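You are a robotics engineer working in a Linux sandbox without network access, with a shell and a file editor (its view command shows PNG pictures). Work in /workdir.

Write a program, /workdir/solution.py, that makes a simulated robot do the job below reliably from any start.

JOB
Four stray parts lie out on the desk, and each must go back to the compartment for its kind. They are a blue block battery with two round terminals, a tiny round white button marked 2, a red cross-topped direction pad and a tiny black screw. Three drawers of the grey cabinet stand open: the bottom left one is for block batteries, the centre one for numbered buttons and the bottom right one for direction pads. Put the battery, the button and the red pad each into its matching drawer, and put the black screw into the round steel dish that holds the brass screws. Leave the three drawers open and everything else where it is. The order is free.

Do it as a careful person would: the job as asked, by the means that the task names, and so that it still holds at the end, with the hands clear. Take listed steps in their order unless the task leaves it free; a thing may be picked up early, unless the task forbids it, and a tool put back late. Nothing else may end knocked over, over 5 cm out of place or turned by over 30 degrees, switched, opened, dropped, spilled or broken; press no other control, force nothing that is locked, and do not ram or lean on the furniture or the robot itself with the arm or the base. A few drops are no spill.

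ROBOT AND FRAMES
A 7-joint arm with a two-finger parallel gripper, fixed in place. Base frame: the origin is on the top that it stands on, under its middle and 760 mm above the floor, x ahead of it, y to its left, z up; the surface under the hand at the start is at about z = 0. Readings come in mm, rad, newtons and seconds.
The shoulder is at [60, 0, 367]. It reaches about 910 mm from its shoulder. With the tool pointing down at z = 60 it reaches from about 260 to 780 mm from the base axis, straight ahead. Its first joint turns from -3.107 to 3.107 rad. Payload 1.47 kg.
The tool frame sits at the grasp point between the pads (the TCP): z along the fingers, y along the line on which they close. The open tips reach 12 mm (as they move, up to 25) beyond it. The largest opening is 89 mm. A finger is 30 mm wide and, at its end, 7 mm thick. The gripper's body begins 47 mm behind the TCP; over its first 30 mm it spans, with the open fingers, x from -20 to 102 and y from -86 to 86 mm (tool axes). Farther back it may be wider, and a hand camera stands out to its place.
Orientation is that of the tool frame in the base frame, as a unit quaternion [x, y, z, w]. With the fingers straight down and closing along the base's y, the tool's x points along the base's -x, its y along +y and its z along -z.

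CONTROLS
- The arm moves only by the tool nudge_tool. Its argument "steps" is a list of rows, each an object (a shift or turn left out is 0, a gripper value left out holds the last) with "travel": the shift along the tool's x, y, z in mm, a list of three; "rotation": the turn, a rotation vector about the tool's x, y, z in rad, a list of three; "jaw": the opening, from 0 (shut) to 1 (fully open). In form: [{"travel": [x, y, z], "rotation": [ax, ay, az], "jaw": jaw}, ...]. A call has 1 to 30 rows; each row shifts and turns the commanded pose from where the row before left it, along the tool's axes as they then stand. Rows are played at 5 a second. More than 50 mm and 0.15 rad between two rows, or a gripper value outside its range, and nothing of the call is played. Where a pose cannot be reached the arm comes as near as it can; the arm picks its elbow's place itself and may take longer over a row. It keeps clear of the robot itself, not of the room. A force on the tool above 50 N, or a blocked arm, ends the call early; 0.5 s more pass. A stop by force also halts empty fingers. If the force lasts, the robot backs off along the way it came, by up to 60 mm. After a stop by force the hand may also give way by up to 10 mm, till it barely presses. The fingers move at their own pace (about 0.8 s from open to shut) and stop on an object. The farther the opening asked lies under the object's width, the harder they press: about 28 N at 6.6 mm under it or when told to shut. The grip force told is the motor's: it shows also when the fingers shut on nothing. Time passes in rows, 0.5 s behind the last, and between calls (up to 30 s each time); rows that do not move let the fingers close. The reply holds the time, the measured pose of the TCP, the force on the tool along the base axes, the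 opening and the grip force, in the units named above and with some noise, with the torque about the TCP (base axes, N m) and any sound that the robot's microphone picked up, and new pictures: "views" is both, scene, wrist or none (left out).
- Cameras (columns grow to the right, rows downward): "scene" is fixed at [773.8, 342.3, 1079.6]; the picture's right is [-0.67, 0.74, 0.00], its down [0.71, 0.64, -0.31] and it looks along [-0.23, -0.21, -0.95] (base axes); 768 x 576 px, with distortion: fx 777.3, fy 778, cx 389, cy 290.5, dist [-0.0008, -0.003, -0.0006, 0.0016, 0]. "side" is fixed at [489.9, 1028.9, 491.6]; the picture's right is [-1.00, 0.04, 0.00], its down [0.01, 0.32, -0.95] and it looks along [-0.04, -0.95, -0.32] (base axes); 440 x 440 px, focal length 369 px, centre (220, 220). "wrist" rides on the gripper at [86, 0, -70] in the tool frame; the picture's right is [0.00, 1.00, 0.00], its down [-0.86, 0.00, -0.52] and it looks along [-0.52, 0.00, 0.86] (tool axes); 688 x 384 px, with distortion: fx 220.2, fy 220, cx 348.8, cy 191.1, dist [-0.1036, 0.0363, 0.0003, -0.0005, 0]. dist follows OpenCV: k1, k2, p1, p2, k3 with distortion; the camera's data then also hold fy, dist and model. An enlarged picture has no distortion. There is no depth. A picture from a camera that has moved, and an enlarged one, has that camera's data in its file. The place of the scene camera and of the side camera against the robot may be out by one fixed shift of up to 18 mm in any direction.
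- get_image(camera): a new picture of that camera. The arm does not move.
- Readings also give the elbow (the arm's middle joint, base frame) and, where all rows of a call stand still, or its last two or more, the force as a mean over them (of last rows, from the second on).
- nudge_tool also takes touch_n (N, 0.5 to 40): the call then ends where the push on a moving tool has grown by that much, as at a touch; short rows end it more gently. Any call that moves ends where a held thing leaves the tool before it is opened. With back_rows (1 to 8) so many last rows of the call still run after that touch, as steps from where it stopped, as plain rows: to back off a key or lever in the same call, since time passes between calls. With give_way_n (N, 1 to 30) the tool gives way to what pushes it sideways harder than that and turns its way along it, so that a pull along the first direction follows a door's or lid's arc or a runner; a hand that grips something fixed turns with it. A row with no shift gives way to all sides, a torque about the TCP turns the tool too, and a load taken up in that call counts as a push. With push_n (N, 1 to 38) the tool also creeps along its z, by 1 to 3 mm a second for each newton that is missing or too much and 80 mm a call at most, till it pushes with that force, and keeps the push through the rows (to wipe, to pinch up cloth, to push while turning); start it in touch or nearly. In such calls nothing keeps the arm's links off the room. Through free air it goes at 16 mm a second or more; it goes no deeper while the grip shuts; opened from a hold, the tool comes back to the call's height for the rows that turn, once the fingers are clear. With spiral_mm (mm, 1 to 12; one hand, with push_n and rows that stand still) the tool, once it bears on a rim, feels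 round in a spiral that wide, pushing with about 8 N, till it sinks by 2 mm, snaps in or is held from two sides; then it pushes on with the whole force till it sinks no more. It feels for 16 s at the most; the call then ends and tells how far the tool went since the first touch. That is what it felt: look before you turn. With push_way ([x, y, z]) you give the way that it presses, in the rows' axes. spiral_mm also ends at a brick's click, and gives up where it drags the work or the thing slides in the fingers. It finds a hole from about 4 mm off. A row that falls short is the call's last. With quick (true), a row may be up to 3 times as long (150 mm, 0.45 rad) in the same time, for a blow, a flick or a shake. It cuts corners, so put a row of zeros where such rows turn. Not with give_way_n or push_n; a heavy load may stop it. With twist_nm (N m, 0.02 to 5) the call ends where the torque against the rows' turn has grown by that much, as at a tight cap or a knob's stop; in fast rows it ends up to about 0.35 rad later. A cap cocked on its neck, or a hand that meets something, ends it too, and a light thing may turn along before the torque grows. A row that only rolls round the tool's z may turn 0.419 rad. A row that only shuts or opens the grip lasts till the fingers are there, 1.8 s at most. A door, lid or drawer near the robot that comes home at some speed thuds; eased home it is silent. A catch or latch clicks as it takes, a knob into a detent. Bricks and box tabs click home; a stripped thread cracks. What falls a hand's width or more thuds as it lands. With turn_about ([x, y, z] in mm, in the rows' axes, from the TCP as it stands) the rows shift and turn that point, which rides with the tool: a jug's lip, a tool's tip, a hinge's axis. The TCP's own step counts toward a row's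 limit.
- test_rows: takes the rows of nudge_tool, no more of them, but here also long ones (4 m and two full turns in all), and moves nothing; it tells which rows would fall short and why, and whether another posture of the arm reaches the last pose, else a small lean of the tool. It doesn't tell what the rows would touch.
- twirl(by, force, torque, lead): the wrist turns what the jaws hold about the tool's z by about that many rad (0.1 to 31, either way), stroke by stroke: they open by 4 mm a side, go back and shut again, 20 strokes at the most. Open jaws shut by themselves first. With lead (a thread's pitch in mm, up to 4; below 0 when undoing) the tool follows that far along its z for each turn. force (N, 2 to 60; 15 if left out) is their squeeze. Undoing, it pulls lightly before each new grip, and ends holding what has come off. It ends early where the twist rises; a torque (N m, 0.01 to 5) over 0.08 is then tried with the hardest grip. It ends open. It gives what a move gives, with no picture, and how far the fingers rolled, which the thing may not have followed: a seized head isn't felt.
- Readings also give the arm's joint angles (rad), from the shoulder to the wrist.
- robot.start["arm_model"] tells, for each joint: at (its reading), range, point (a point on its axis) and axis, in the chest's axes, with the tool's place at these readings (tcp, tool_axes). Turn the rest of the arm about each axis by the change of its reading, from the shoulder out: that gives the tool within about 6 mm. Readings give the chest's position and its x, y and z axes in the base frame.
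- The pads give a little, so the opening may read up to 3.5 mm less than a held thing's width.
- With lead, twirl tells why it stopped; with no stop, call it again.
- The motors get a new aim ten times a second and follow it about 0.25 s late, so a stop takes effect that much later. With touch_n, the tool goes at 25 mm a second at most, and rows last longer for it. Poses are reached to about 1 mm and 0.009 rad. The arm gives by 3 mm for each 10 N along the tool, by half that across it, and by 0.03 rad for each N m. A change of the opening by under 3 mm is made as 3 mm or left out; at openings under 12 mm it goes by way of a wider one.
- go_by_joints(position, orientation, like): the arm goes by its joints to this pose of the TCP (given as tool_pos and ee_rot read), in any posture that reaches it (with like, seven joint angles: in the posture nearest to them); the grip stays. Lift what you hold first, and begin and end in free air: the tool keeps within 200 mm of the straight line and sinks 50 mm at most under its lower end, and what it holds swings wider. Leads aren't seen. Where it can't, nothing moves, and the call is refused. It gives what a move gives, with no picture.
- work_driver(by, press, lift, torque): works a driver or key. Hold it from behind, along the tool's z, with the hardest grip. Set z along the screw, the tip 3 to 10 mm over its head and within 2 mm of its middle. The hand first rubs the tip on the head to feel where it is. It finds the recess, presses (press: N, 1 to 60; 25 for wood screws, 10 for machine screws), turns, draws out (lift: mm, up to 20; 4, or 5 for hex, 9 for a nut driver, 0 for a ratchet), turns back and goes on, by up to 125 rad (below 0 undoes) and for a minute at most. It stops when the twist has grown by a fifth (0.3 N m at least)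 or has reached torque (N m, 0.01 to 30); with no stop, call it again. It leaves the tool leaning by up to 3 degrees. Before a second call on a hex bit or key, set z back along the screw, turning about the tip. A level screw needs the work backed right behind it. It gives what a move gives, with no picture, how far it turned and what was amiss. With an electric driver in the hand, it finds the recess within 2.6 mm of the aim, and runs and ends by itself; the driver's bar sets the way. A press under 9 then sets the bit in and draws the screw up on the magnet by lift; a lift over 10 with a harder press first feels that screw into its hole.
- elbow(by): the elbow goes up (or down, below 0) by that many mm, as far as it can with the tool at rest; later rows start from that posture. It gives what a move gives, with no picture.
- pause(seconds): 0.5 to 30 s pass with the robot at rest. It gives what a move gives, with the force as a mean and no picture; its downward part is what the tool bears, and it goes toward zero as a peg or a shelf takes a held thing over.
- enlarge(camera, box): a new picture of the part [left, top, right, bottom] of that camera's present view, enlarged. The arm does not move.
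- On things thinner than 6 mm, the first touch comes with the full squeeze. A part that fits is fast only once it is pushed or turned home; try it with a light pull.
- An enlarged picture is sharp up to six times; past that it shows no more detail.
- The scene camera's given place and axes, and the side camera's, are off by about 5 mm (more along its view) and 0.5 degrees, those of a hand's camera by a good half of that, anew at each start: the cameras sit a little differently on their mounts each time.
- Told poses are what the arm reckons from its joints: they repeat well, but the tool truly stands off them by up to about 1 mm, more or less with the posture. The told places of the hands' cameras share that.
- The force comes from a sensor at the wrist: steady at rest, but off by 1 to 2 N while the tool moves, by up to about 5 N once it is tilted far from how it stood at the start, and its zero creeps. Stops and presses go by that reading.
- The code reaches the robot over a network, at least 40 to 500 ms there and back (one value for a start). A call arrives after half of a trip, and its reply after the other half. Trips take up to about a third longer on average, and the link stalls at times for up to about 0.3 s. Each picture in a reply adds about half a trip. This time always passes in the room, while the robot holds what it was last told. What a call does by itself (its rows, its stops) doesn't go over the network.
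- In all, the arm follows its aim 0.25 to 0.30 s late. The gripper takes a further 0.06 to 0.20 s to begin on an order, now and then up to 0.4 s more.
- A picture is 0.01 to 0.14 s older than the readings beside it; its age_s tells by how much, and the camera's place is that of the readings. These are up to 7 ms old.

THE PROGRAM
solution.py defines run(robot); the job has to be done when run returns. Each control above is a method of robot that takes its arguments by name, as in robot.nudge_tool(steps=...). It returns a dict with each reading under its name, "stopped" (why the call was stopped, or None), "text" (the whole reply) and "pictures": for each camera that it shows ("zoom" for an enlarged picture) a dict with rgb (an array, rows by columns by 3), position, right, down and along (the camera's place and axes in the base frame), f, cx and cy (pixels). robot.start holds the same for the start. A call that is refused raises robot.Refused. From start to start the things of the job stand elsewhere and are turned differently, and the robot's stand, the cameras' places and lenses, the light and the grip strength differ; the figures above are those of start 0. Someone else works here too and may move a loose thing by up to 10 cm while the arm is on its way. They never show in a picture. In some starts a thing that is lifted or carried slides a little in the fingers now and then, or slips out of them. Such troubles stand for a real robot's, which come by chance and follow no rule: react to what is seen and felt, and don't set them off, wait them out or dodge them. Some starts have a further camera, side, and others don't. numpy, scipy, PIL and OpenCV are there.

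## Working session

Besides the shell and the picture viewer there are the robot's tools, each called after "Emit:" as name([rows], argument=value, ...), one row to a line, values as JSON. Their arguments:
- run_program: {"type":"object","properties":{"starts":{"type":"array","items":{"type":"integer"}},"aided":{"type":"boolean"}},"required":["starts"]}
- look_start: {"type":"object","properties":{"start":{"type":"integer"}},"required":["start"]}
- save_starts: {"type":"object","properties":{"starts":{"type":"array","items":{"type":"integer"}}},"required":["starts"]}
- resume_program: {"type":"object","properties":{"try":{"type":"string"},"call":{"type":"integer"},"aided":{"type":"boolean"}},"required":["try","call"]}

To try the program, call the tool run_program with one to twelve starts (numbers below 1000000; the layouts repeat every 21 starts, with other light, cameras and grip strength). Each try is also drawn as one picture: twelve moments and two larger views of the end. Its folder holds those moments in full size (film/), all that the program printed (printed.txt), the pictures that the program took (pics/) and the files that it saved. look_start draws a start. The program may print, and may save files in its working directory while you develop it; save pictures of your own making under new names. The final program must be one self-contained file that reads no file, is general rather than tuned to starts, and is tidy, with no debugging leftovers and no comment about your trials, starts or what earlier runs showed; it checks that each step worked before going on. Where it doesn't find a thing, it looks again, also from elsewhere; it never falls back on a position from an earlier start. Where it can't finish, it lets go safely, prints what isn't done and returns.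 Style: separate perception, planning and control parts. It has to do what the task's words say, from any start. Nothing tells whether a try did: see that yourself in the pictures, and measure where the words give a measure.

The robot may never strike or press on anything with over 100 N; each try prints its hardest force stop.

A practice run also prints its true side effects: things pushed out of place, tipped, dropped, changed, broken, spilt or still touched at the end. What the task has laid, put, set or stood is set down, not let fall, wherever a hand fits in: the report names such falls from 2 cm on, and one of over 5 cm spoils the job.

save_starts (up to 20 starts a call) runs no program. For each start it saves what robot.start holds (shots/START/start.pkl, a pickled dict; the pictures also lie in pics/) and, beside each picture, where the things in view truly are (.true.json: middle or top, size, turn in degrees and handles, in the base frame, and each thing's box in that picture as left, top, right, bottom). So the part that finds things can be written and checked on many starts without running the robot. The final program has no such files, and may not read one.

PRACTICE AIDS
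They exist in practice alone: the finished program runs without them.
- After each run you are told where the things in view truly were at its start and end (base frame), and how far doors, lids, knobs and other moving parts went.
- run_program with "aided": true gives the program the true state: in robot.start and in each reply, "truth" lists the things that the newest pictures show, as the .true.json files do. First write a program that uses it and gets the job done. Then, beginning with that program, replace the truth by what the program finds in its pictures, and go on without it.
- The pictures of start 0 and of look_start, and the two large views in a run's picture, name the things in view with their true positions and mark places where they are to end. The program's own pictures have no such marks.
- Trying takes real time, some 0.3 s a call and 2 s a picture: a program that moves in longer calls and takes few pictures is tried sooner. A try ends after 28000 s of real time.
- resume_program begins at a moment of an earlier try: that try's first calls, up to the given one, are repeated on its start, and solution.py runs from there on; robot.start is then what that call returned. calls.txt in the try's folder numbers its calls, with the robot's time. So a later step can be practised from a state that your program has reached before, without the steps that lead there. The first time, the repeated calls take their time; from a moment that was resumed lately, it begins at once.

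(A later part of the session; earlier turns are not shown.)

View /workdir/v/m.png

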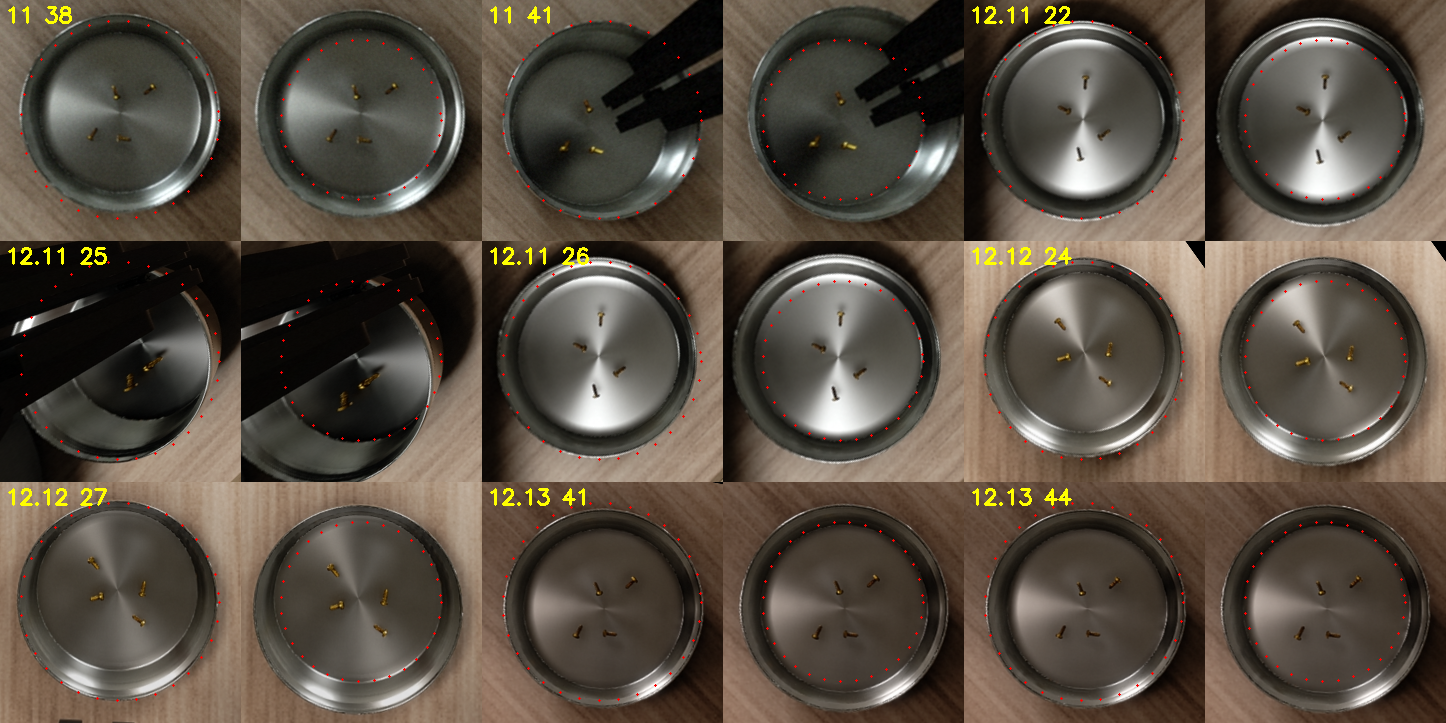

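```bash
cd /workdir && wc -l src/*.py && cat build.sh && cat src/a_models.py
```

```text
  249 src/a_models.py
  592 src/b_perception.py
  367 src/c_planning.py
  143 src/d_control.py
  483 src/e_job.py
   65 src/z_debug.py
 1899 total
#!/bin/bash
cd /workdir
if [ "$1" = final ]; then python3 -c "
print('\n\n\n'.join(open('src/'+f).read().strip('\n') for f in ('a_models.py','b_perception.py','c_planning.py','d_control.py','e_job.py')))" > solution.py
else cat src/[a-e]_*.py src/z_debug.py > solution.py; fi
python3 -c "import ast;ast.parse(open('solution.py').read())"; wc -l solution.py
"""Put four stray parts back: battery, button and direction pad into their drawers, screw into the dish.

Sections: models (shapes of the hand, the cabinet and the parts), perception (pictures to poses),
planning (poses to collision-free motions), control (motions to robot calls) and the job itself.
Lengths are in mm and angles in rad, in the base frame unless a name says otherwise.

A "stance" is a tool pose as six numbers: x, y, z, azimuth of the tool's x, roll of the closing line
out of the level, and tilt about the closing line (roll = tilt = 0: fingers straight down).
"""
from dataclasses import dataclass, replace
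from functools import lru_cache
from itertools import islice, product

import cv2
import numpy as np
from scipy.ndimage import map_coordinates
from scipy.optimize import least_squares, minimize
from scipy.spatial.transform import Rotation

# ======================================================================================================
# Models
# ======================================================================================================

UP = np.array([0.0, 0.0, 1.0])
CORNER_SIGNS = np.array(list(product((-1.0, 1.0), repeat=3)))

MAX_OPENING = 88.9
# The edges of a finger that the hand's camera sees against the desk, as (x, out from the pad, on from the tip).
FINGER_OUTLINE = [[(13.8, 8.6, -11), (13.8, 8.6, -3.5)], [(14.7, 7, -1.5), (14.7, 2.5, -1.5)],
                  [(10, 0, -2.4), (-10, 0, -2.4)], [(-13.8, 0, -8), (-13.8, 0, -36)]]
DRAWER_PITCH, ROW_PITCH = 116.0, 77.0
DRAWER_HALF, DRAWER_WALL = 54.0, 3.0
DRAWER_FRONT, CABINET_FRONT = 75.0, -45.0
DRAWER_BOTTOM, DRAWER_FLOOR, DRAWER_RIM = 8.0, 12.0, 76.0
HANDLE_HALF, HANDLE_DEPTH, HANDLE_HEIGHT = 32.5, 16.0, 47.0
LABEL_HEIGHT = 26.0
CABINET_HALF, CABINET_TOP = 181.0, 238.0
DISH_RADIUS, DISH_RIM, DISH_FLOOR, DISH_FLOOR_RADIUS = 49.5, 24.0, 14.5, 36.0
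STAND = np.array([[[-280.0, -228.0, 68.0], [147.0, 228.0, 102.0]],
                  [[-25.0, -85.0, 0.0], [135.0, 85.0, 440.0]]])

# (column, row) of each part's drawer; columns count to the right as one faces the cabinet.
DRAWER_OF = {"battery": (-1, 0), "button": (0, 1), "pad": (1, 0)}
CENTRE_DRAWER = DRAWER_OF["button"]
# Length, width and height of each part as it normally rests; the battery's is without its terminals.
PART_SIZE = {"battery": (26.0, 17.5, 45.0), "button": (10.0, 10.0, 10.0),
             "pad": (25.0, 25.0, 8.0), "screw": (7.5, 4.0, 4.0)}
# How far over the desk the fingertips stay when they take a part; the button's flange passes under them.
TIP_HEIGHT = {"battery": 2.0, "button": 2.5, "pad": 1.0, "screw": 0.0}


class Trouble(Exception):
    """A step did not work; the message says what was noticed."""


class Dropped(Trouble):
    """The held part has left the fingers."""


def unit(vector):
    return vector / np.maximum(np.linalg.norm(vector, axis=-1, keepdims=True), 1e-9)


def wrap(angle):
    return (angle + np.pi) % (2 * np.pi) - np.pi


def heading(azimuth):
    return np.stack([np.cos(azimuth), np.sin(azimuth), np.zeros_like(azimuth)], axis=-1)


def yaw_matrix(yaw):
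    return Rotation.from_rotvec([0.0, 0.0, yaw]).as_matrix()


def attitude(stance):
    """Rotation matrices of one or many stances."""
    return Rotation.from_euler("ZXY", stance[..., 3:] + [0.0, np.pi, 0.0]).as_matrix()


def to_stance(position, axes):
    return np.r_[position, np.arctan2(axes[0, 1], -axes[1, 1]), -np.arcsin(np.clip(axes[2, 1], -1, 1)),
                 np.arctan2(axes[2, 0], -axes[2, 2])]


def shifted(stance, shift):
    moved = np.array(stance, float)
    moved[..., :3] += shift
    return moved


def box(x, y, z):
    """An axis-aligned box as [lowest corner, highest corner]."""
    return np.sort(np.array([x, y, z], float).T, axis=0)


def box_corners(boxes):
    return boxes.mean(-2)[..., None, :] + CORNER_SIGNS * np.diff(boxes, axis=-2) / 2


def box_edge_points(boxes, spacing):
    points = []
    for corners in box_corners(boxes):
        for i, bit in product(range(8), (1, 2, 4)):
            if not i & bit:
                count = int(np.linalg.norm(corners[i + bit] - corners[i]) / spacing) + 2
                points.append(np.linspace(corners[i], corners[i + bit], count))
    return np.unique(np.concatenate(points).round(1), axis=0)


def fingertip(opening):
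    """How far the fingertips reach beyond the TCP: they swing on a 55 mm linkage."""
    return np.sqrt(55.0 ** 2 - (opening / 2 - 9.0) ** 2) - 29.9


def hand_boxes(opening):
    """The hand in the tool frame: fingertips, fingers, linkage, body, camera and wrist."""
    half, tip = opening / 2, fingertip(opening)
    finger = [(15.5, half, half + 7.5, 11, 0), (16, half, half + 15, 43, 8), (16, half - 2, half + 23, 50, 43),
              (16, half - 4, half + 31, 72, 50), (7.5, half + 20, half + 42, 80, 57),
              (7.5, 40, min(half + 52, 86), 95, 63)]
    boxes = [box((-x, x), (side * y0, side * y1), (tip - back, tip - front))
             for x, y0, y1, back, front in finger for side in (-1, 1)]
    boxes += [box((-26, 29), (-52, 52), (-75, -45)), box((-31, 34), (-52, 52), (-110, -75)),
              box((-39, 39), (-50, 50), (-150, -110)), box((-58, -30), (-22, 22), (-123, -82)),
              box((73, 111), (-16, 16), (-104, -67)), box((34, 75), (-6, 6), (-131, -94)),
              box((-42, 42), (-42, 42), (-295, -150))]
    return np.array(boxes)


@dataclass
class Lens:
    """Place and axes (right, down, along) of the hand's camera in the tool frame."""
    position: np.ndarray
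    axes: np.ndarray


@dataclass
class Part:
    """A loose part resting on a level surface; its length lies along yaw."""
    kind: str
    centre: np.ndarray
    yaw: float
    size: tuple
    quality: float = 1.0

    @property
    def floor(self):
        return self.centre[2] - self.size[2] / 2

    @property
    def is_round(self):
        return self.size[0] == self.size[1]

    @property
    def radius(self):
        return self.size[0] / 2 if self.is_round else np.hypot(*self.size[:2]) / 2

    def corners(self):
        return self.centre + (CORNER_SIGNS * self.size / 2) @ yaw_matrix(self.yaw).T


@dataclass
class Cabinet:
    """The drawer cabinet. Its frame lies on the desk under the open centre drawer, x out of the front."""
    origin: np.ndarray
    yaw: float
    pushed_in: float = 0.0

    @property
    def axes(self):
        return yaw_matrix(self.yaw)

    @property
    def outward(self):
        return heading(self.yaw)

    def to_base(self, local):
        return np.asarray(local, float) @ self.axes.T + self.origin

    def to_local(self, point):
        return (np.asarray(point, float) - self.origin) @ self.axes

    def front(self, drawer):
        if drawer not in DRAWER_OF.values():
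            return CABINET_FRONT
        return DRAWER_FRONT - (self.pushed_in if drawer == CENTRE_DRAWER else 0.0)

    def overhangs(self, point):
        """Whether a place on the desk lies under the centre drawer or close before it."""
        x, y, _ = self.to_local(point)
        return x < self.front(CENTRE_DRAWER) + HANDLE_DEPTH + 15 and abs(y) < DRAWER_PITCH - DRAWER_HALF

    def inside(self, drawer):
        """The part of an open drawer's inside that stands out of the cabinet, in the cabinet's frame."""
        y, z, half = drawer[0] * DRAWER_PITCH, drawer[1] * ROW_PITCH, DRAWER_HALF - DRAWER_WALL
        return box((CABINET_FRONT, self.front(drawer) - DRAWER_WALL), (y - half, y + half),
                   (z + DRAWER_FLOOR, z + DRAWER_RIM))

    def boxes(self, hollow=None, handles=True):
        """Solid boxes in the cabinet's frame; the drawer `hollow` is given by its three walls instead."""
        boxes = [box((-215, CABINET_FRONT), (-CABINET_HALF, CABINET_HALF), (0, CABINET_TOP))]
        for drawer in product((-1, 0, 1), (0, 1, 2)):
            y, z, front = drawer[0] * DRAWER_PITCH, drawer[1] * ROW_PITCH, self.front(drawer)
            width, height = (y - DRAWER_HALF, y + DRAWER_HALF), (z + DRAWER_BOTTOM, z + DRAWER_RIM)
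            if handles or drawer != CENTRE_DRAWER:
                boxes.append(box((front, front + HANDLE_DEPTH), (y - HANDLE_HALF, y + HANDLE_HALF),
                                 (z + HANDLE_HEIGHT - 5, z + HANDLE_HEIGHT + 4)))
            if drawer == hollow:
                boxes.append(box((front - DRAWER_WALL, front), width, height))
                boxes += [box((CABINET_FRONT, front), (edge, edge - side * DRAWER_WALL), height)
                          for side, edge in zip((-1, 1), width)]
            elif drawer in DRAWER_OF.values():
                boxes.append(box((CABINET_FRONT, front), width, height))
        return np.array(boxes)

    @staticmethod
    def keep_out():
        """Room left to the wall with what stands along it, and to the shelf over the cabinet."""
        return np.array([box((-900, -90), (-2000, 2000), (0, 1500)), box((-900, 15), (-2000, 2000), (560, 1500))])


class ArmModel:
    """The arm's reach, from the joint axes that the robot reports."""

    def __init__(self, start):
        model = start["arm_model"]
        chest, chest_axes = np.array(start["chest position"]), np.array(start["chest axes"])
        _, self.shoulder, _, elbow, _, wrist, _ = np.array(model["point"]) @ chest_axes + chest
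        self.span = np.linalg.norm(elbow - self.shoulder) + np.linalg.norm(wrist - elbow)
        to_wrist = np.array(model["tool_axes"]) @ np.subtract(model["point"][5], model["tcp"])
        self.wrist_back, self.wrist_aside = -to_wrist[2], np.hypot(*to_wrist[:2])

    def wrist(self, stances):
        """Where the wrist joint would be, and how far the last joint would be turned from its middle."""
        axes = attitude(stances)
        along = axes[..., 2]
        behind = stances[..., :3] - self.wrist_back * along
        inward = self.shoulder - behind
        aside = unit(inward - along * (inward * along).sum(-1, keepdims=True))
        return behind + self.wrist_aside * aside, np.arccos(np.clip(-(aside * axes[..., 0]).sum(-1), -1, 1))

    def slack(self, stances):
        """How far stances lie within the arm's reach: 30 is at ease, and below zero is out of it."""
        wrist, twist = self.wrist(stances)
        offset = wrist - self.shoulder
        outer = self.span - 4 - np.linalg.norm(offset, axis=-1)
        inner = (np.linalg.norm(offset[..., :2], axis=-1) - 145) / 4
        return np.min([outer, inner, 30 * (2.8 - twist)], axis=0)
```

```bash
cd /workdir && cat src/c_planning.py
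```

```text
# ======================================================================================================
# Planning
# ======================================================================================================

# Clearances kept in free travel, in the order of Room.gaps: furniture, desk, loose things, reach.
EMPTY_MARGINS = np.array([20.0, 70.0, 20.0, 0.0])
LOADED_MARGINS = np.array([16.0, 26.0, 9.0, 0.0])
HOVER = 65.0
LONGEST_FALL = 38.0


def box_gap(positions, axes, own, others):
    """Least separation of boxes on posed frames from axis-aligned boxes; below zero where they overlap."""
    own_axes = axes.transpose(0, 2, 1)
    crossed = np.cross(own_axes[:, :, None], np.eye(3)).reshape(-1, 9, 3) + 1e-6
    normals = unit(np.concatenate([np.broadcast_to(np.eye(3), axes.shape), own_axes, crossed], axis=1))
    own_middle = (normals @ positions[:, :, None] + normals @ axes @ own.mean(1).T).astype(np.float32)
    own_reach = (np.abs(normals @ axes) @ (own[:, 1] - own[:, 0]).T / 2).astype(np.float32)
    gaps = []
    for low, high in others:
        middle, reach = (normals @ (low + high) / 2).astype(np.float32), np.abs(normals) @ (high - low) / 2
        apart = np.abs(own_middle - middle[..., None]) - own_reach - reach.astype(np.float32)[..., None]
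        gaps.append(apart.max(1).min(1))
    return np.min(gaps, axis=0)


def evolve(cost, low, high, samples=2000, seeds=16, rounds=20):
    """Minimise a cost within bounds from many starting points; gives the ends reached, the best first."""
    random, low, high = np.random.default_rng(0), np.array(low, float), np.array(high, float)
    values = random.uniform(low, high, (samples, len(low)))
    costs = cost(values)
    keep = np.argsort(costs)[:seeds]
    values, costs, each = values[keep], costs[keep], np.arange(seeds)
    for spread in np.geomspace(0.12, 0.006, rounds):
        trials = np.clip(values[:, None] + spread * (high - low) * random.normal(size=(seeds, 16, len(low))), low, high)
        trial_costs = cost(trials.reshape(-1, len(low))).reshape(seeds, -1)
        best = trial_costs.argmin(1)
        better = trial_costs[each, best] < costs
        values[better], costs[better] = trials[each, best][better], trial_costs[each, best][better]
    order = np.argsort(costs)
    return values[order], costs[order]


def shortfall(values, wanted):
    return np.maximum(wanted - values, 0.0)


def distinct(items, stance_of):
    """Items in their order, without those whose stance is much like an earlier one."""
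    kept = []
    for item in items:
        differences = [stance_of(item) - stance_of(other) for other in kept]
        if all(np.linalg.norm(d[:3]) + 100 * np.abs(wrap(d[3:])).sum() > 25 for d in differences):
            kept.append(item)
    return kept


@dataclass
class Load:
    """A held part: its size, and its centre and axes in the tool frame (one set, or one for each stance)."""
    size: tuple
    centre: np.ndarray
    axes: np.ndarray

    def posed(self, stances):
        axes = attitude(stances)
        return stances[..., :3] + (axes @ self.centre[..., None])[..., 0], axes @ self.axes


@dataclass
class Grasp:
    """A way to take a part. It is `square` when the pads meet the part's faces without turning it."""
    part: Part
    stance: np.ndarray
    width: float
    load: Load
    square: bool
    cost: float = 0.0

    @property
    def opening(self):
        return self.width + (16.0 if self.square else 26.0)

    @property
    def release_opening(self):
        return max(self.width + 7.0, 13.0)

    @property
    def hover(self):
        return shifted(self.stance, -HOVER * attitude(self.stance)[:, 2])


@dataclass
class Release:
    """Where to let go of a part: at `stance` it is `fall` over the floor, and the hand has room to `sink`."""
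    grasp: Grasp
    stance: np.ndarray
    fall: float
    sink: float
    cost: float


@dataclass
class Route:
    """Stances joined by straight legs: out of where the hand is, then across to the way in at the goal."""
    way_out: np.ndarray
    way_in: np.ndarray

    @property
    def stances(self):
        return np.vstack([self.way_out, self.way_in])


@lru_cache
def hand_shape(opening):
    boxes = hand_boxes(opening)
    return boxes, np.concatenate([box_edge_points(boxes[:2], 6.0), box_edge_points(boxes[2:], 45.0)])


@dataclass
class Room:
    """All that the hand has to keep clear of. The drawer `hollow` may be entered."""
    arm: ArmModel
    cabinet: Cabinet
    clutter: tuple = ()
    hollow: tuple = None
    handle_held: bool = False

    def gaps(self, stances, opening, load=None):
        """For each stance the clearance from furniture, desk and loose things, and the slack in reach."""
        cabinet = self.cabinet
        furniture = np.concatenate([cabinet.boxes(self.hollow, not self.handle_held), cabinet.keep_out()])
        bodies = [(stances[:, :3], attitude(stances), *hand_shape(round(opening)))]
        if load is not None:
            block = np.array([[-0.5], [0.5]])[None] * load.size
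            bodies.append((*load.posed(stances), block, box_edge_points(block, 6.0)))
        gaps = np.full((len(stances), 4), 200.0)
        for positions, axes, boxes, outline in bodies:
            points = positions[:, None] + outline @ axes.transpose(0, 2, 1)
            fixed = np.minimum(box_gap(positions, axes, boxes, STAND),
                               box_gap(cabinet.to_local(positions), cabinet.axes.T @ axes, boxes, furniture))
            gaps[:, :2] = np.minimum(gaps[:, :2], np.c_[fixed, points[..., 2].min(1)])
            low = gaps[:, 1] < 150
            for clutter in self.clutter:
                gaps[low, 2] = np.minimum(gaps[low, 2], clutter.gap(points[low]).min(1))
        gaps[:, 3] = self.arm.slack(stances)
        return gaps

    def least_gaps(self, starts, ends, opening, load=None, count=12):
        """The least clearances on straight legs between stances."""
        stances = np.linspace(starts, ends, count + 1, axis=1)[:, 1:]
        return self.gaps(stances.reshape(-1, 6), opening, load).reshape(len(starts), count, 4).min(1)


def plan_looks(room, lens, here, targets, eye, opening, leeway=40.0):
    """Stances that show the targets to the hand's camera from near the place `eye`, the best first."""
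    cabinet, hand = room.cabinet, hand_boxes(opening)[:13] + np.array([[-4.0], [4.0]])
    walls = cabinet.boxes(room.hollow) + np.array([[1.0], [-1.0]])

    def stances(values):
        return shifted(values, -attitude(values) @ lens.position)

    def cost(values):
        poses = stances(values)
        in_tool = (targets - poses[:, None, :3]) @ attitude(poses)
        in_camera = (in_tool - lens.position) @ lens.axes
        beyond = np.abs(in_camera[..., :2]) / np.maximum(in_camera[..., 2:], 20.0) - (1.2, 0.72)
        hidden = (sight_blocked(lens.position, in_tool, hand) | sight_blocked(values[:, None, :3], targets, STAND)
                  | sight_blocked(cabinet.to_local(values[:, None, :3]), cabinet.to_local(targets), walls))
        unsafe = shortfall(room.gaps(poses, opening), EMPTY_MARGINS + (8, 8, 8, 22)) @ (6, 6, 2, 4)
        return (unsafe + 150 * hidden.mean(1) + 400 * np.maximum(beyond, 0).sum(-1).mean(1)
                + 20 * (np.linalg.norm(values[:, :3] - eye, axis=1) / leeway) ** 2 + 20 * np.abs(values[:, 4])
                + 8 * np.abs(values[:, 5]) + 3 * np.abs(wrap(values[:, 3] - here[3])))

    reach = np.array([120.0, 120.0, 120.0, np.pi, 0.5, 0.9])
    middle = np.r_[eye, here[3], 0.0, 0.0]
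    poses = stances(evolve(cost, middle - reach, middle + reach, samples=1200, seeds=10, rounds=14)[0])
    safe = (room.gaps(poses, opening) > (12, 40, -50, 0)).all(1)
    return distinct(poses[safe], lambda stance: stance)


def make_grasp(part, azimuth, tilt):
    """The grasp that lays the pads on the upper part of a part, with the tool turned and tilted so."""
    turn = 0.0 if part.is_round else wrap(azimuth - part.yaw)
    quarters = round(turn / (np.pi / 2))
    width = part.size[1 - quarters % 2]
    stance = np.array([0.0, 0.0, 0.0, azimuth, 0.0, tilt])
    axes = attitude(stance)
    pad = np.array([(x, 0.0, fingertip(width) - z) for x in np.linspace(-15.5, 15.5, 17) for z in range(30)]) @ axes.T
    bite = min(part.size[2] - TIP_HEIGHT[part.kind], 19.0)
    lowest = pad[:, 2].min()
    stance[:2] = part.centre[:2] - pad[pad[:, 2] < lowest + bite].mean(0)[:2]
    stance[2] = part.floor + part.size[2] - bite - lowest
    load = Load(part.size, (part.centre - stance[:3]) @ axes, axes.T @ yaw_matrix(azimuth - quarters * np.pi / 2))
    return Grasp(part, stance, width, load, abs(turn - quarters * np.pi / 2) < 0.2)


def plan_grasps(room, part, here):
    """The grasps of a part that keep clear of the furniture, the best first."""
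    azimuths = part.yaw + np.radians(np.arange(0, 360, 15))
    if part.kind == "screw":
        azimuths = part.yaw + np.radians([0, 180, 10, 190, -10, 170])
    tilts = np.radians(np.arange(-50, 81, 5) if part.kind == "battery" else [0, -10, 10, -20, 20, -35, 35])
    by_opening = {}
    for azimuth, tilt in product(azimuths, tilts):
        grasp = make_grasp(part, azimuth, tilt)
        by_opening.setdefault(grasp.opening, []).append(grasp)
    feasible = []
    for opening, grasps in by_opening.items():
        stances = np.array([grasp.stance for grasp in grasps])
        gaps = room.least_gaps(np.array([grasp.hover for grasp in grasps]), stances, opening, count=5)
        askew = 0.0 if part.is_round else np.abs(wrap(4 * (stances[:, 3] - part.yaw))) / 4
        costs = (shortfall(gaps, (9, 0, 6, 25)) @ (3, 0, 2, 0.3) + 60 * askew + 0.5 * np.abs(wrap(stances[:, 3] - here[3]))
                 + (4 if part.kind == "battery" else 60) * np.abs(stances[:, 5]))
        feasible += [replace(grasp, cost=cost) for grasp, cost, gap in zip(grasps, costs, gaps)
                     if gap[0] > 2 and gap[1] > -0.5 and gap[3] > 2]
    return sorted(feasible, key=lambda grasp: grasp.cost)


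def plan_handle_grips(room, travel):
    """Stances that hold the centre drawer's handle by its ends and are clear over a slide inward, the best first."""
    cabinet, grips = room.cabinet, []
    tips = box_corners(hand_boxes(2 * HANDLE_HALF)[:2]).reshape(-1, 3)
    for tilt in np.radians(np.r_[35:86:5, -35:-86:-5]):
        stance = np.array([0.0, 0.0, 0.0, cabinet.yaw + np.pi * (tilt > 0), 0.0, tilt])
        corners = tips @ attitude(stance).T @ cabinet.axes
        x, _, z = corners[corners[:, 0].argmin()]
        over_handle = 14.0 * (abs(tilt) / (np.pi / 2)) ** 3
        stance[:3] = cabinet.to_base([cabinet.front(CENTRE_DRAWER) + 3 - x, 0, ROW_PITCH + HANDLE_HEIGHT + over_handle - z])
        held = replace(room, cabinet=replace(cabinet, pushed_in=cabinet.pushed_in + max(travel, 0.0) + 12), handle_held=True)
        ends = [shifted(stance, -travel * cabinet.outward), shifted(stance, 45 * cabinet.outward)]
        gaps = held.least_gaps(np.array([stance, stance]), np.array(ends), MAX_OPENING, count=6).min(0)
        if gaps[0] > 4 and gaps[2] > 4 and gaps[3] > 2:
            grips.append((shortfall(gaps, (12, 0, 15, 30)) @ (3, 0, 2, 0.5) + 10 * abs(abs(tilt) - 1.1), stance))
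    return [stance for _, stance in sorted(grips, key=lambda grip: grip[0])]


def plan_releases(room, place, grasps):
    """Ways to set a part down in a place with one of its grasps, the best first.

    A battery is set down squarely on a face, which may be the next one round the closing line;
    the flat parts may lean a little and then settle by themselves.
    """
    room = replace(room, hollow=place.drawer, clutter=(place.contents,))
    releases = []
    for width in sorted({grasp.width for grasp in grasps}):
        best_by_tilt = {round(grasp.stance[5], 2): grasp for grasp in grasps[::-1] if grasp.width == width}
        part = grasps[0].part
        quarters = (0, -1, 1) if part.kind == "battery" and part.size[2] < max(part.size) else (0,)
        holds = sorted(((tilt + quarter * np.pi / 2, grasp, abs(quarter)) for tilt, grasp in best_by_tilt.items()
                        for quarter in quarters if abs(tilt + quarter * np.pi / 2) < 1.45), key=lambda hold: hold[0])
        releases += search_releases(room, place, holds)
    return distinct(sorted(releases, key=lambda release: release.cost), lambda release: release.stance)


def search_releases(room, place, holds):
    """Optimise where to let go, over holds of one width given as (tilt when level, grasp, quarter turns)."""
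    level_tilts, grasps, turned = zip(*holds)
    centres, axes = (np.array([getattr(grasp.load, name) for grasp in grasps]) for name in ("centre", "axes"))
    hold_costs = np.array([grasp.cost for grasp in grasps]) + 5 * np.array(turned)
    size, opening, floor = grasps[0].part.size, grasps[0].release_opening, place.centre[2]
    tips = box_corners(hand_boxes(grasps[0].width)[:2]).reshape(-1, 3)
    lean = 0.07 if grasps[0].part.kind == "battery" else 0.7

    def posed(values):
        hold = values[:, 6].astype(int)
        load = Load(size, centres[hold], axes[hold])
        stances = np.c_[np.zeros((len(values), 3)), values[:, 3:5], values[:, 5] + np.take(level_tilts, hold)]
        middle, turn = load.posed(stances)
        bottom = middle[:, 2] - np.abs(turn[:, 2]) @ size / 2
        lowest = np.minimum(bottom, (attitude(stances)[:, 2] @ tips.T).min(1))
        stances[:, :2] = (place.spot(values[:, :2]) - middle)[:, :2]
        stances[:, 2] = floor + values[:, 2] - lowest
        return stances, load, values[:, 2] + bottom - lowest

    def cost(values):
        stances, load, fall = posed(values)
        gaps = room.gaps(stances, opening, load)
        return (shortfall(gaps, (6, 0, 4, 2)) @ (3, 0, 2.5, 2) + 0.08 * shortfall(gaps[:, 3], 30)
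                + 0.6 * fall + 0.5 * np.maximum(fall - 16, 0) + 8 * np.abs(values[:, 4:6]).sum(1)
                + hold_costs[values[:, 6].astype(int)] + np.linalg.norm(values[:, :2] / place.half, axis=1))

    values, costs = evolve(cost, [*-place.half, 0, -np.pi, -lean, -lean, 0],
                           [*place.half, LONGEST_FALL, np.pi, lean, lean, len(holds) - 1e-6], 4000, 24, 26)
    stances, _, falls = posed(values)
    releases = []
    for stance, fall, value, total in zip(stances, falls, values, costs):
        grasp, depths = grasps[int(value[6])], np.arange(0.0, value[2] + 4)
        gaps = room.gaps(shifted(np.tile(stance, (len(depths), 1)), -depths[:, None] * UP), opening, grasp.load)
        clear = np.logical_and.accumulate((gaps[:, 0] > 2) & (gaps[:, 2] > 1) & (gaps[:, 3] > 0))
        if clear[0] and fall <= LONGEST_FALL:
            releases.append(Release(grasp, stance, fall, depths[clear][-1], total))
    return releases


def leg_costs(starts, ends, load):
    """Length of straight legs; a load makes the high ones dear, for it should never have far to fall."""
    change = ends - starts
    lengths = np.linalg.norm(change[..., :3], axis=-1) + 100 * np.abs(change[..., 3:]).sum(-1)
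    if load is not None:
        lengths = lengths * (1 + np.maximum((starts + ends)[..., 2] / 2 - 50, 0) / 30)
    return lengths + 15 * (lengths > 0)


def escapes(room, stance, opening, load, margins):
    """Ways from a stance out to free air, as an array of four stances each, and their costs."""
    back, outward = -attitude(stance)[:, 2], room.cabinet.outward
    radial = unit((stance[:3] - room.arm.shoulder) * [1, 1, 0])
    stages = ([0 * UP, 35 * back, 80 * back, 55 * outward + 12 * UP, 120 * outward + 15 * UP,
               *(55 * UP + 12 * heading(room.cabinet.yaw + np.arange(6) * np.pi / 3))],
              [rise * UP for rise in (0, 12, 22, 32, 45, 60, 80, 120, 170, 240)],
              [away * outward for away in (0, 50, 100, 160, 240)] + [70 * radial, -70 * radial])
    least = np.minimum(room.gaps(stance[None], opening, load)[0] - (1, 0.5, 2, 1), (3, margins[1], 1, 0))
    ways, costs = stance[None, None], np.zeros(1)
    for shifts in stages:
        ways = np.array([np.vstack([way, shifted(way[-1], shift)]) for way in ways for shift in shifts])
        gaps = room.least_gaps(ways[:, -2], ways[:, -1], opening, load, 10)
        costs = (np.repeat(costs, len(shifts)) + leg_costs(ways[:, -2], ways[:, -1], load)
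                 + shortfall(gaps, margins) @ (25, 0, 15, 0))
        fit = (gaps >= least).all(1)
        ways, costs = ways[fit], costs[fit]
    order = np.argsort(costs)
    order = order[(room.gaps(ways[order, -1], opening, load) >= margins).all(1)]
    _, first = np.unique(ways[order, -1, :3] // 25, axis=0, return_index=True)
    keep = order[np.sort(first)][:60]
    return ways[keep], costs[keep]


def plan_routes(room, start, goal, opening, load=None):
    """Routes between two stances, the best first."""
    margins = EMPTY_MARGINS if load is None else LOADED_MARGINS
    goal = np.r_[goal[:3], start[3] + wrap(goal[3] - start[3]), goal[4:]]
    (outs, out_costs), (ins, in_costs) = (escapes(room, end, opening, load, margins) for end in (start, goal))
    other_way = np.array([0, 0, 0, -2 * np.pi * np.sign(goal[3] - start[3]), 0, 0])
    options = np.array(list(product(range(len(outs)), range(len(ins)), (0, 1), (0, 1, 2))), int).reshape(-1, 4)
    first, last = outs[options[:, 0], -1], ins[options[:, 1], -1] + options[:, 2:3] * other_way
    middle = (first + last) / 2
    radii = [np.linalg.norm(stances[:, :2] - room.arm.shoulder[:2], axis=1) for stances in (first, last, middle)]
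    bulge = np.choose(options[:, 3], [0.0, (radii[0] + radii[1]) / 2 - radii[2] + 30, -90.0])
    middle[:, :2] += bulge[:, None] * unit(middle[:, :2] - room.arm.shoulder[:2])
    costs = (out_costs[options[:, 0]] + in_costs[options[:, 1]] + 20 * (options[:, 3] > 0)
             + leg_costs(first, middle, load) + leg_costs(middle, last, load))
    order = np.argsort(costs)
    for batch in np.split(order, [10, 60, *range(200, 5000, 200)])[:-1]:
        for starts, ends in ((first, middle), (middle, last)):
            if len(batch):
                batch = batch[crossable(room, starts[batch], ends[batch], opening, load, margins)]
        for index in batch:
            leaving, entering, spin, bend = options[index]
            way_out = np.vstack([outs[leaving], middle[index]]) if bend else outs[leaving]
            yield Route(without_repeats(way_out), without_repeats(ins[entering, ::-1] + spin * other_way))


def without_repeats(stances):
    return stances[np.r_[True, np.diff(stances, axis=0).any(1)]]


def crossable(room, starts, ends, opening, load, margins):
    """Which legs keep the margins, and never take a load over a drawer that is not its own."""
    fit = (room.least_gaps(starts, ends, opening, load, 10) >= margins).all(1)
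    if load is not None:
        x, y, _ = np.moveaxis(room.cabinet.to_local(load.posed(np.linspace(starts, ends, 12).reshape(-1, 6))[0]), -1, 0)
        for drawer in set(DRAWER_OF.values()) - {room.hollow}:
            over = (x < room.cabinet.front(drawer) + 12) & (np.abs(y - drawer[0] * DRAWER_PITCH) < DRAWER_HALF)
            fit &= ~over.reshape(12, -1).any(0)
    return fit
```

```bash
cd /workdir && cat src/d_control.py
```

```text
# ======================================================================================================
# Control
# ======================================================================================================

# Longest row in mm: in free travel, with a part in the fingers, in tight places, and feeling for a surface.
BRISK, GENTLE, CAUTIOUS, CREEPING = 42.0, 24.0, 6.0, 1.0
MM_PER_RAD = 300.0
ROWS_PER_CALL = 30


class Hand:
    """The arm with its gripper and camera. The azimuth in `stance` counts on past a full turn."""

    def __init__(self, robot):
        self.robot = robot
        self.stance, self.held_width = np.zeros(6), None
        self.note(robot.start, 0.0)
        self.first_picture = robot.start["pictures"]["wrist"]
        camera, axes = View(self.first_picture), attitude(self.stance)
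        self.lens = Lens((camera.position - self.stance[:3]) @ axes, axes.T @ camera.axes)
        self.mount_error = np.zeros(3)

    @property
    def is_contorted(self):
        """Whether the elbow has drifted far to one side."""
        return abs(self.joints[2]) > 0.9

    def call(self, control, **arguments):
        try:
            return getattr(self.robot, control)(**arguments)
        except self.robot.Refused as refusal:
            raise Trouble(f"the robot refused {control}: {refusal}") from refusal

    def note(self, reply, azimuth):
        self.stance = to_stance(reply["tool_pos"], Rotation.from_quat(reply["ee_rot"]).as_matrix())
        self.stance[3] = azimuth + wrap(self.stance[3] - azimuth)
        self.opening, self.grip_force, self.joints = reply["width"], reply["gripper_force"], reply["joint angles"]

    def rows(self, stances):
        """Rows that lead from the present stance through the given ones."""
        stances = np.vstack([self.stance, stances])
        axes = attitude(stances)
        travels = (np.diff(stances[:, :3], axis=0)[:, None] @ axes[:-1])[:, 0]
        turns = Rotation.from_matrix(axes[:-1].transpose(0, 2, 1) @ axes[1:]).as_rotvec()
        return [{"travel": travel.tolist(), "rotation": turn.tolist()} for travel, turn in zip(travels, turns)]

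    def aligned(self, stances):
        """Stances shifted by whole turns so that the first of them continues the present azimuth."""
        stances = np.array(stances, float, ndmin=2)
        stances[:, 3] += 2 * np.pi * round((self.stance[3] - stances[0, 3]) / (2 * np.pi))
        return stances

    def can_follow(self, *paths):
        """Whether the arm reaches every stance along paths that follow on from one another."""
        stances = [self.stance]
        for path in paths:
            path = np.array(path, float, ndmin=2)
            path[:, 3] += 2 * np.pi * round((stances[-1][3] - path[0, 3]) / (2 * np.pi))
            for goal in path:
                stances += list(np.linspace(stances[-1], goal, int(np.ceil(leg_size(stances[-1], goal) / 330 - 0.01)) + 1)[1:])
        try:
            return len(stances) == 1 or not self.call("test_rows", steps=self.rows(stances[1:])).get("would fall short")
        except Trouble:
            return False

    def move(self, goal, pace=BRISK, touch=None, **options):
        """Go straight to a stance; with `touch` (N), stop at a contact and tell whether there was one."""
        if touch is not None:
            options["touch_n"] = touch
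        origin, size = self.stance, leg_size(self.stance, goal)
        if size < 0.8:
            return False
        rows_needed = size / pace * (1.0 if touch else np.pi / 2)
        calls = int(np.ceil(rows_needed / (ROWS_PER_CALL - 2)))
        for end in np.linspace(origin, goal, calls + 1)[1:]:
            shares = np.linspace(0, 1, int(rows_needed / calls) + (2 if touch else 4))[1:, None]
            shares = shares if touch else (1 - np.cos(np.pi * shares)) / 2
            reply = self.call("nudge_tool", steps=self.rows(self.stance + shares * (end - self.stance)), **options)
            self.note(reply, end[3])
            self.check_hold(reply)
            if reply["stopped"] and touch and "force" in reply["stopped"]:
                return True
            if reply["stopped"] or leg_size(self.stance, end) > 12:
                raise Trouble(f"the arm did not get where it was sent ({reply['stopped']})")
        return False

    def check_hold(self, reply):
        if self.held_width is None:
            return
        if "left the tool" in (reply["stopped"] or "") or self.opening < max(0.45 * self.held_width, 1.0):
            self.held_width = None
            raise Dropped("the part slipped out of the fingers")

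    def follow(self, stances, pace=BRISK):
        """Go along a path that begins where the hand is."""
        for goal in self.aligned(stances)[1:]:
            self.move(goal, pace)

    def jump(self, stance, joints):
        """Go to a stance by the joints, in the posture nearest to the given one."""
        reply = self.call("go_by_joints", position=stance[:3].tolist(), like=list(joints),
                          orientation=Rotation.from_matrix(attitude(stance)).as_quat().tolist())
        self.note(reply, stance[3])
        if reply["stopped"]:
            raise Trouble(f"the arm did not get where it was sent ({reply['stopped']})")

    def open(self, opening):
        self.held_width = None
        if abs(opening - self.opening) > 1.5 or self.grip_force > 5:
            self.note(self.call("nudge_tool", steps=[{"jaw": min(opening / MAX_OPENING, 1.0)}]), self.stance[3])

    def grip(self, width, **options):
        """Shut the fingers, and make sure that they stopped on something about this wide."""
        self.note(self.call("nudge_tool", steps=[{"jaw": 0.0}], **options), self.stance[3])
        if not max(width - 5.0, 1.8) < self.opening < width + 4.0:
            raise Trouble(f"the fingers closed to {self.opening:.1f} mm instead of {width:.0f} mm")
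        self.held_width = self.opening

    def look(self, points=None):
        """An enlarged picture from the hand's camera that frames the given points, or all that it sees."""
        axes = attitude(self.stance)
        camera_axes = dict(zip(("right", "down", "along"), (axes @ self.lens.axes).T))
        whole = View({**self.first_picture, **camera_axes, "position": self.stance[:3] + axes @ self.lens.position})
        middle, half = whole.size / 2, whole.size / 2
        if points is not None:
            pixels = np.clip(whole.project(points), 0, whole.size)
            half = half * np.clip((np.ptp(pixels, axis=0) / whole.size).max(), 1 / 6, 1.0)
            middle = np.clip((pixels.min(0) + pixels.max(0)) / 2, half, whole.size - half)
        frame = np.clip(np.r_[middle - half, middle + half], 0, np.tile(whole.size, 2))
        view = View(self.call("enlarge", camera="wrist", box=frame.tolist())["pictures"]["zoom"], None, self.mount_error)
        axes = view.axes @ self.lens.axes.T
        view.tool = (view.told_position - axes @ self.lens.position, axes, self.opening)
        return view

    def look_at_fingers(self):
        tips = hand_boxes(self.opening)[:4] + np.array([[-6.0], [6.0]])
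        return self.look(box_corners(tips[:2]).reshape(-1, 3) @ attitude(self.stance).T + self.stance[:3])


def leg_size(start, goal):
    """Length of a leg in mm, or its turn in the same measure if that is more."""
    return max(np.linalg.norm(goal[:3] - start[:3]), MM_PER_RAD * np.abs(goal[3:] - start[3:]).sum())
```

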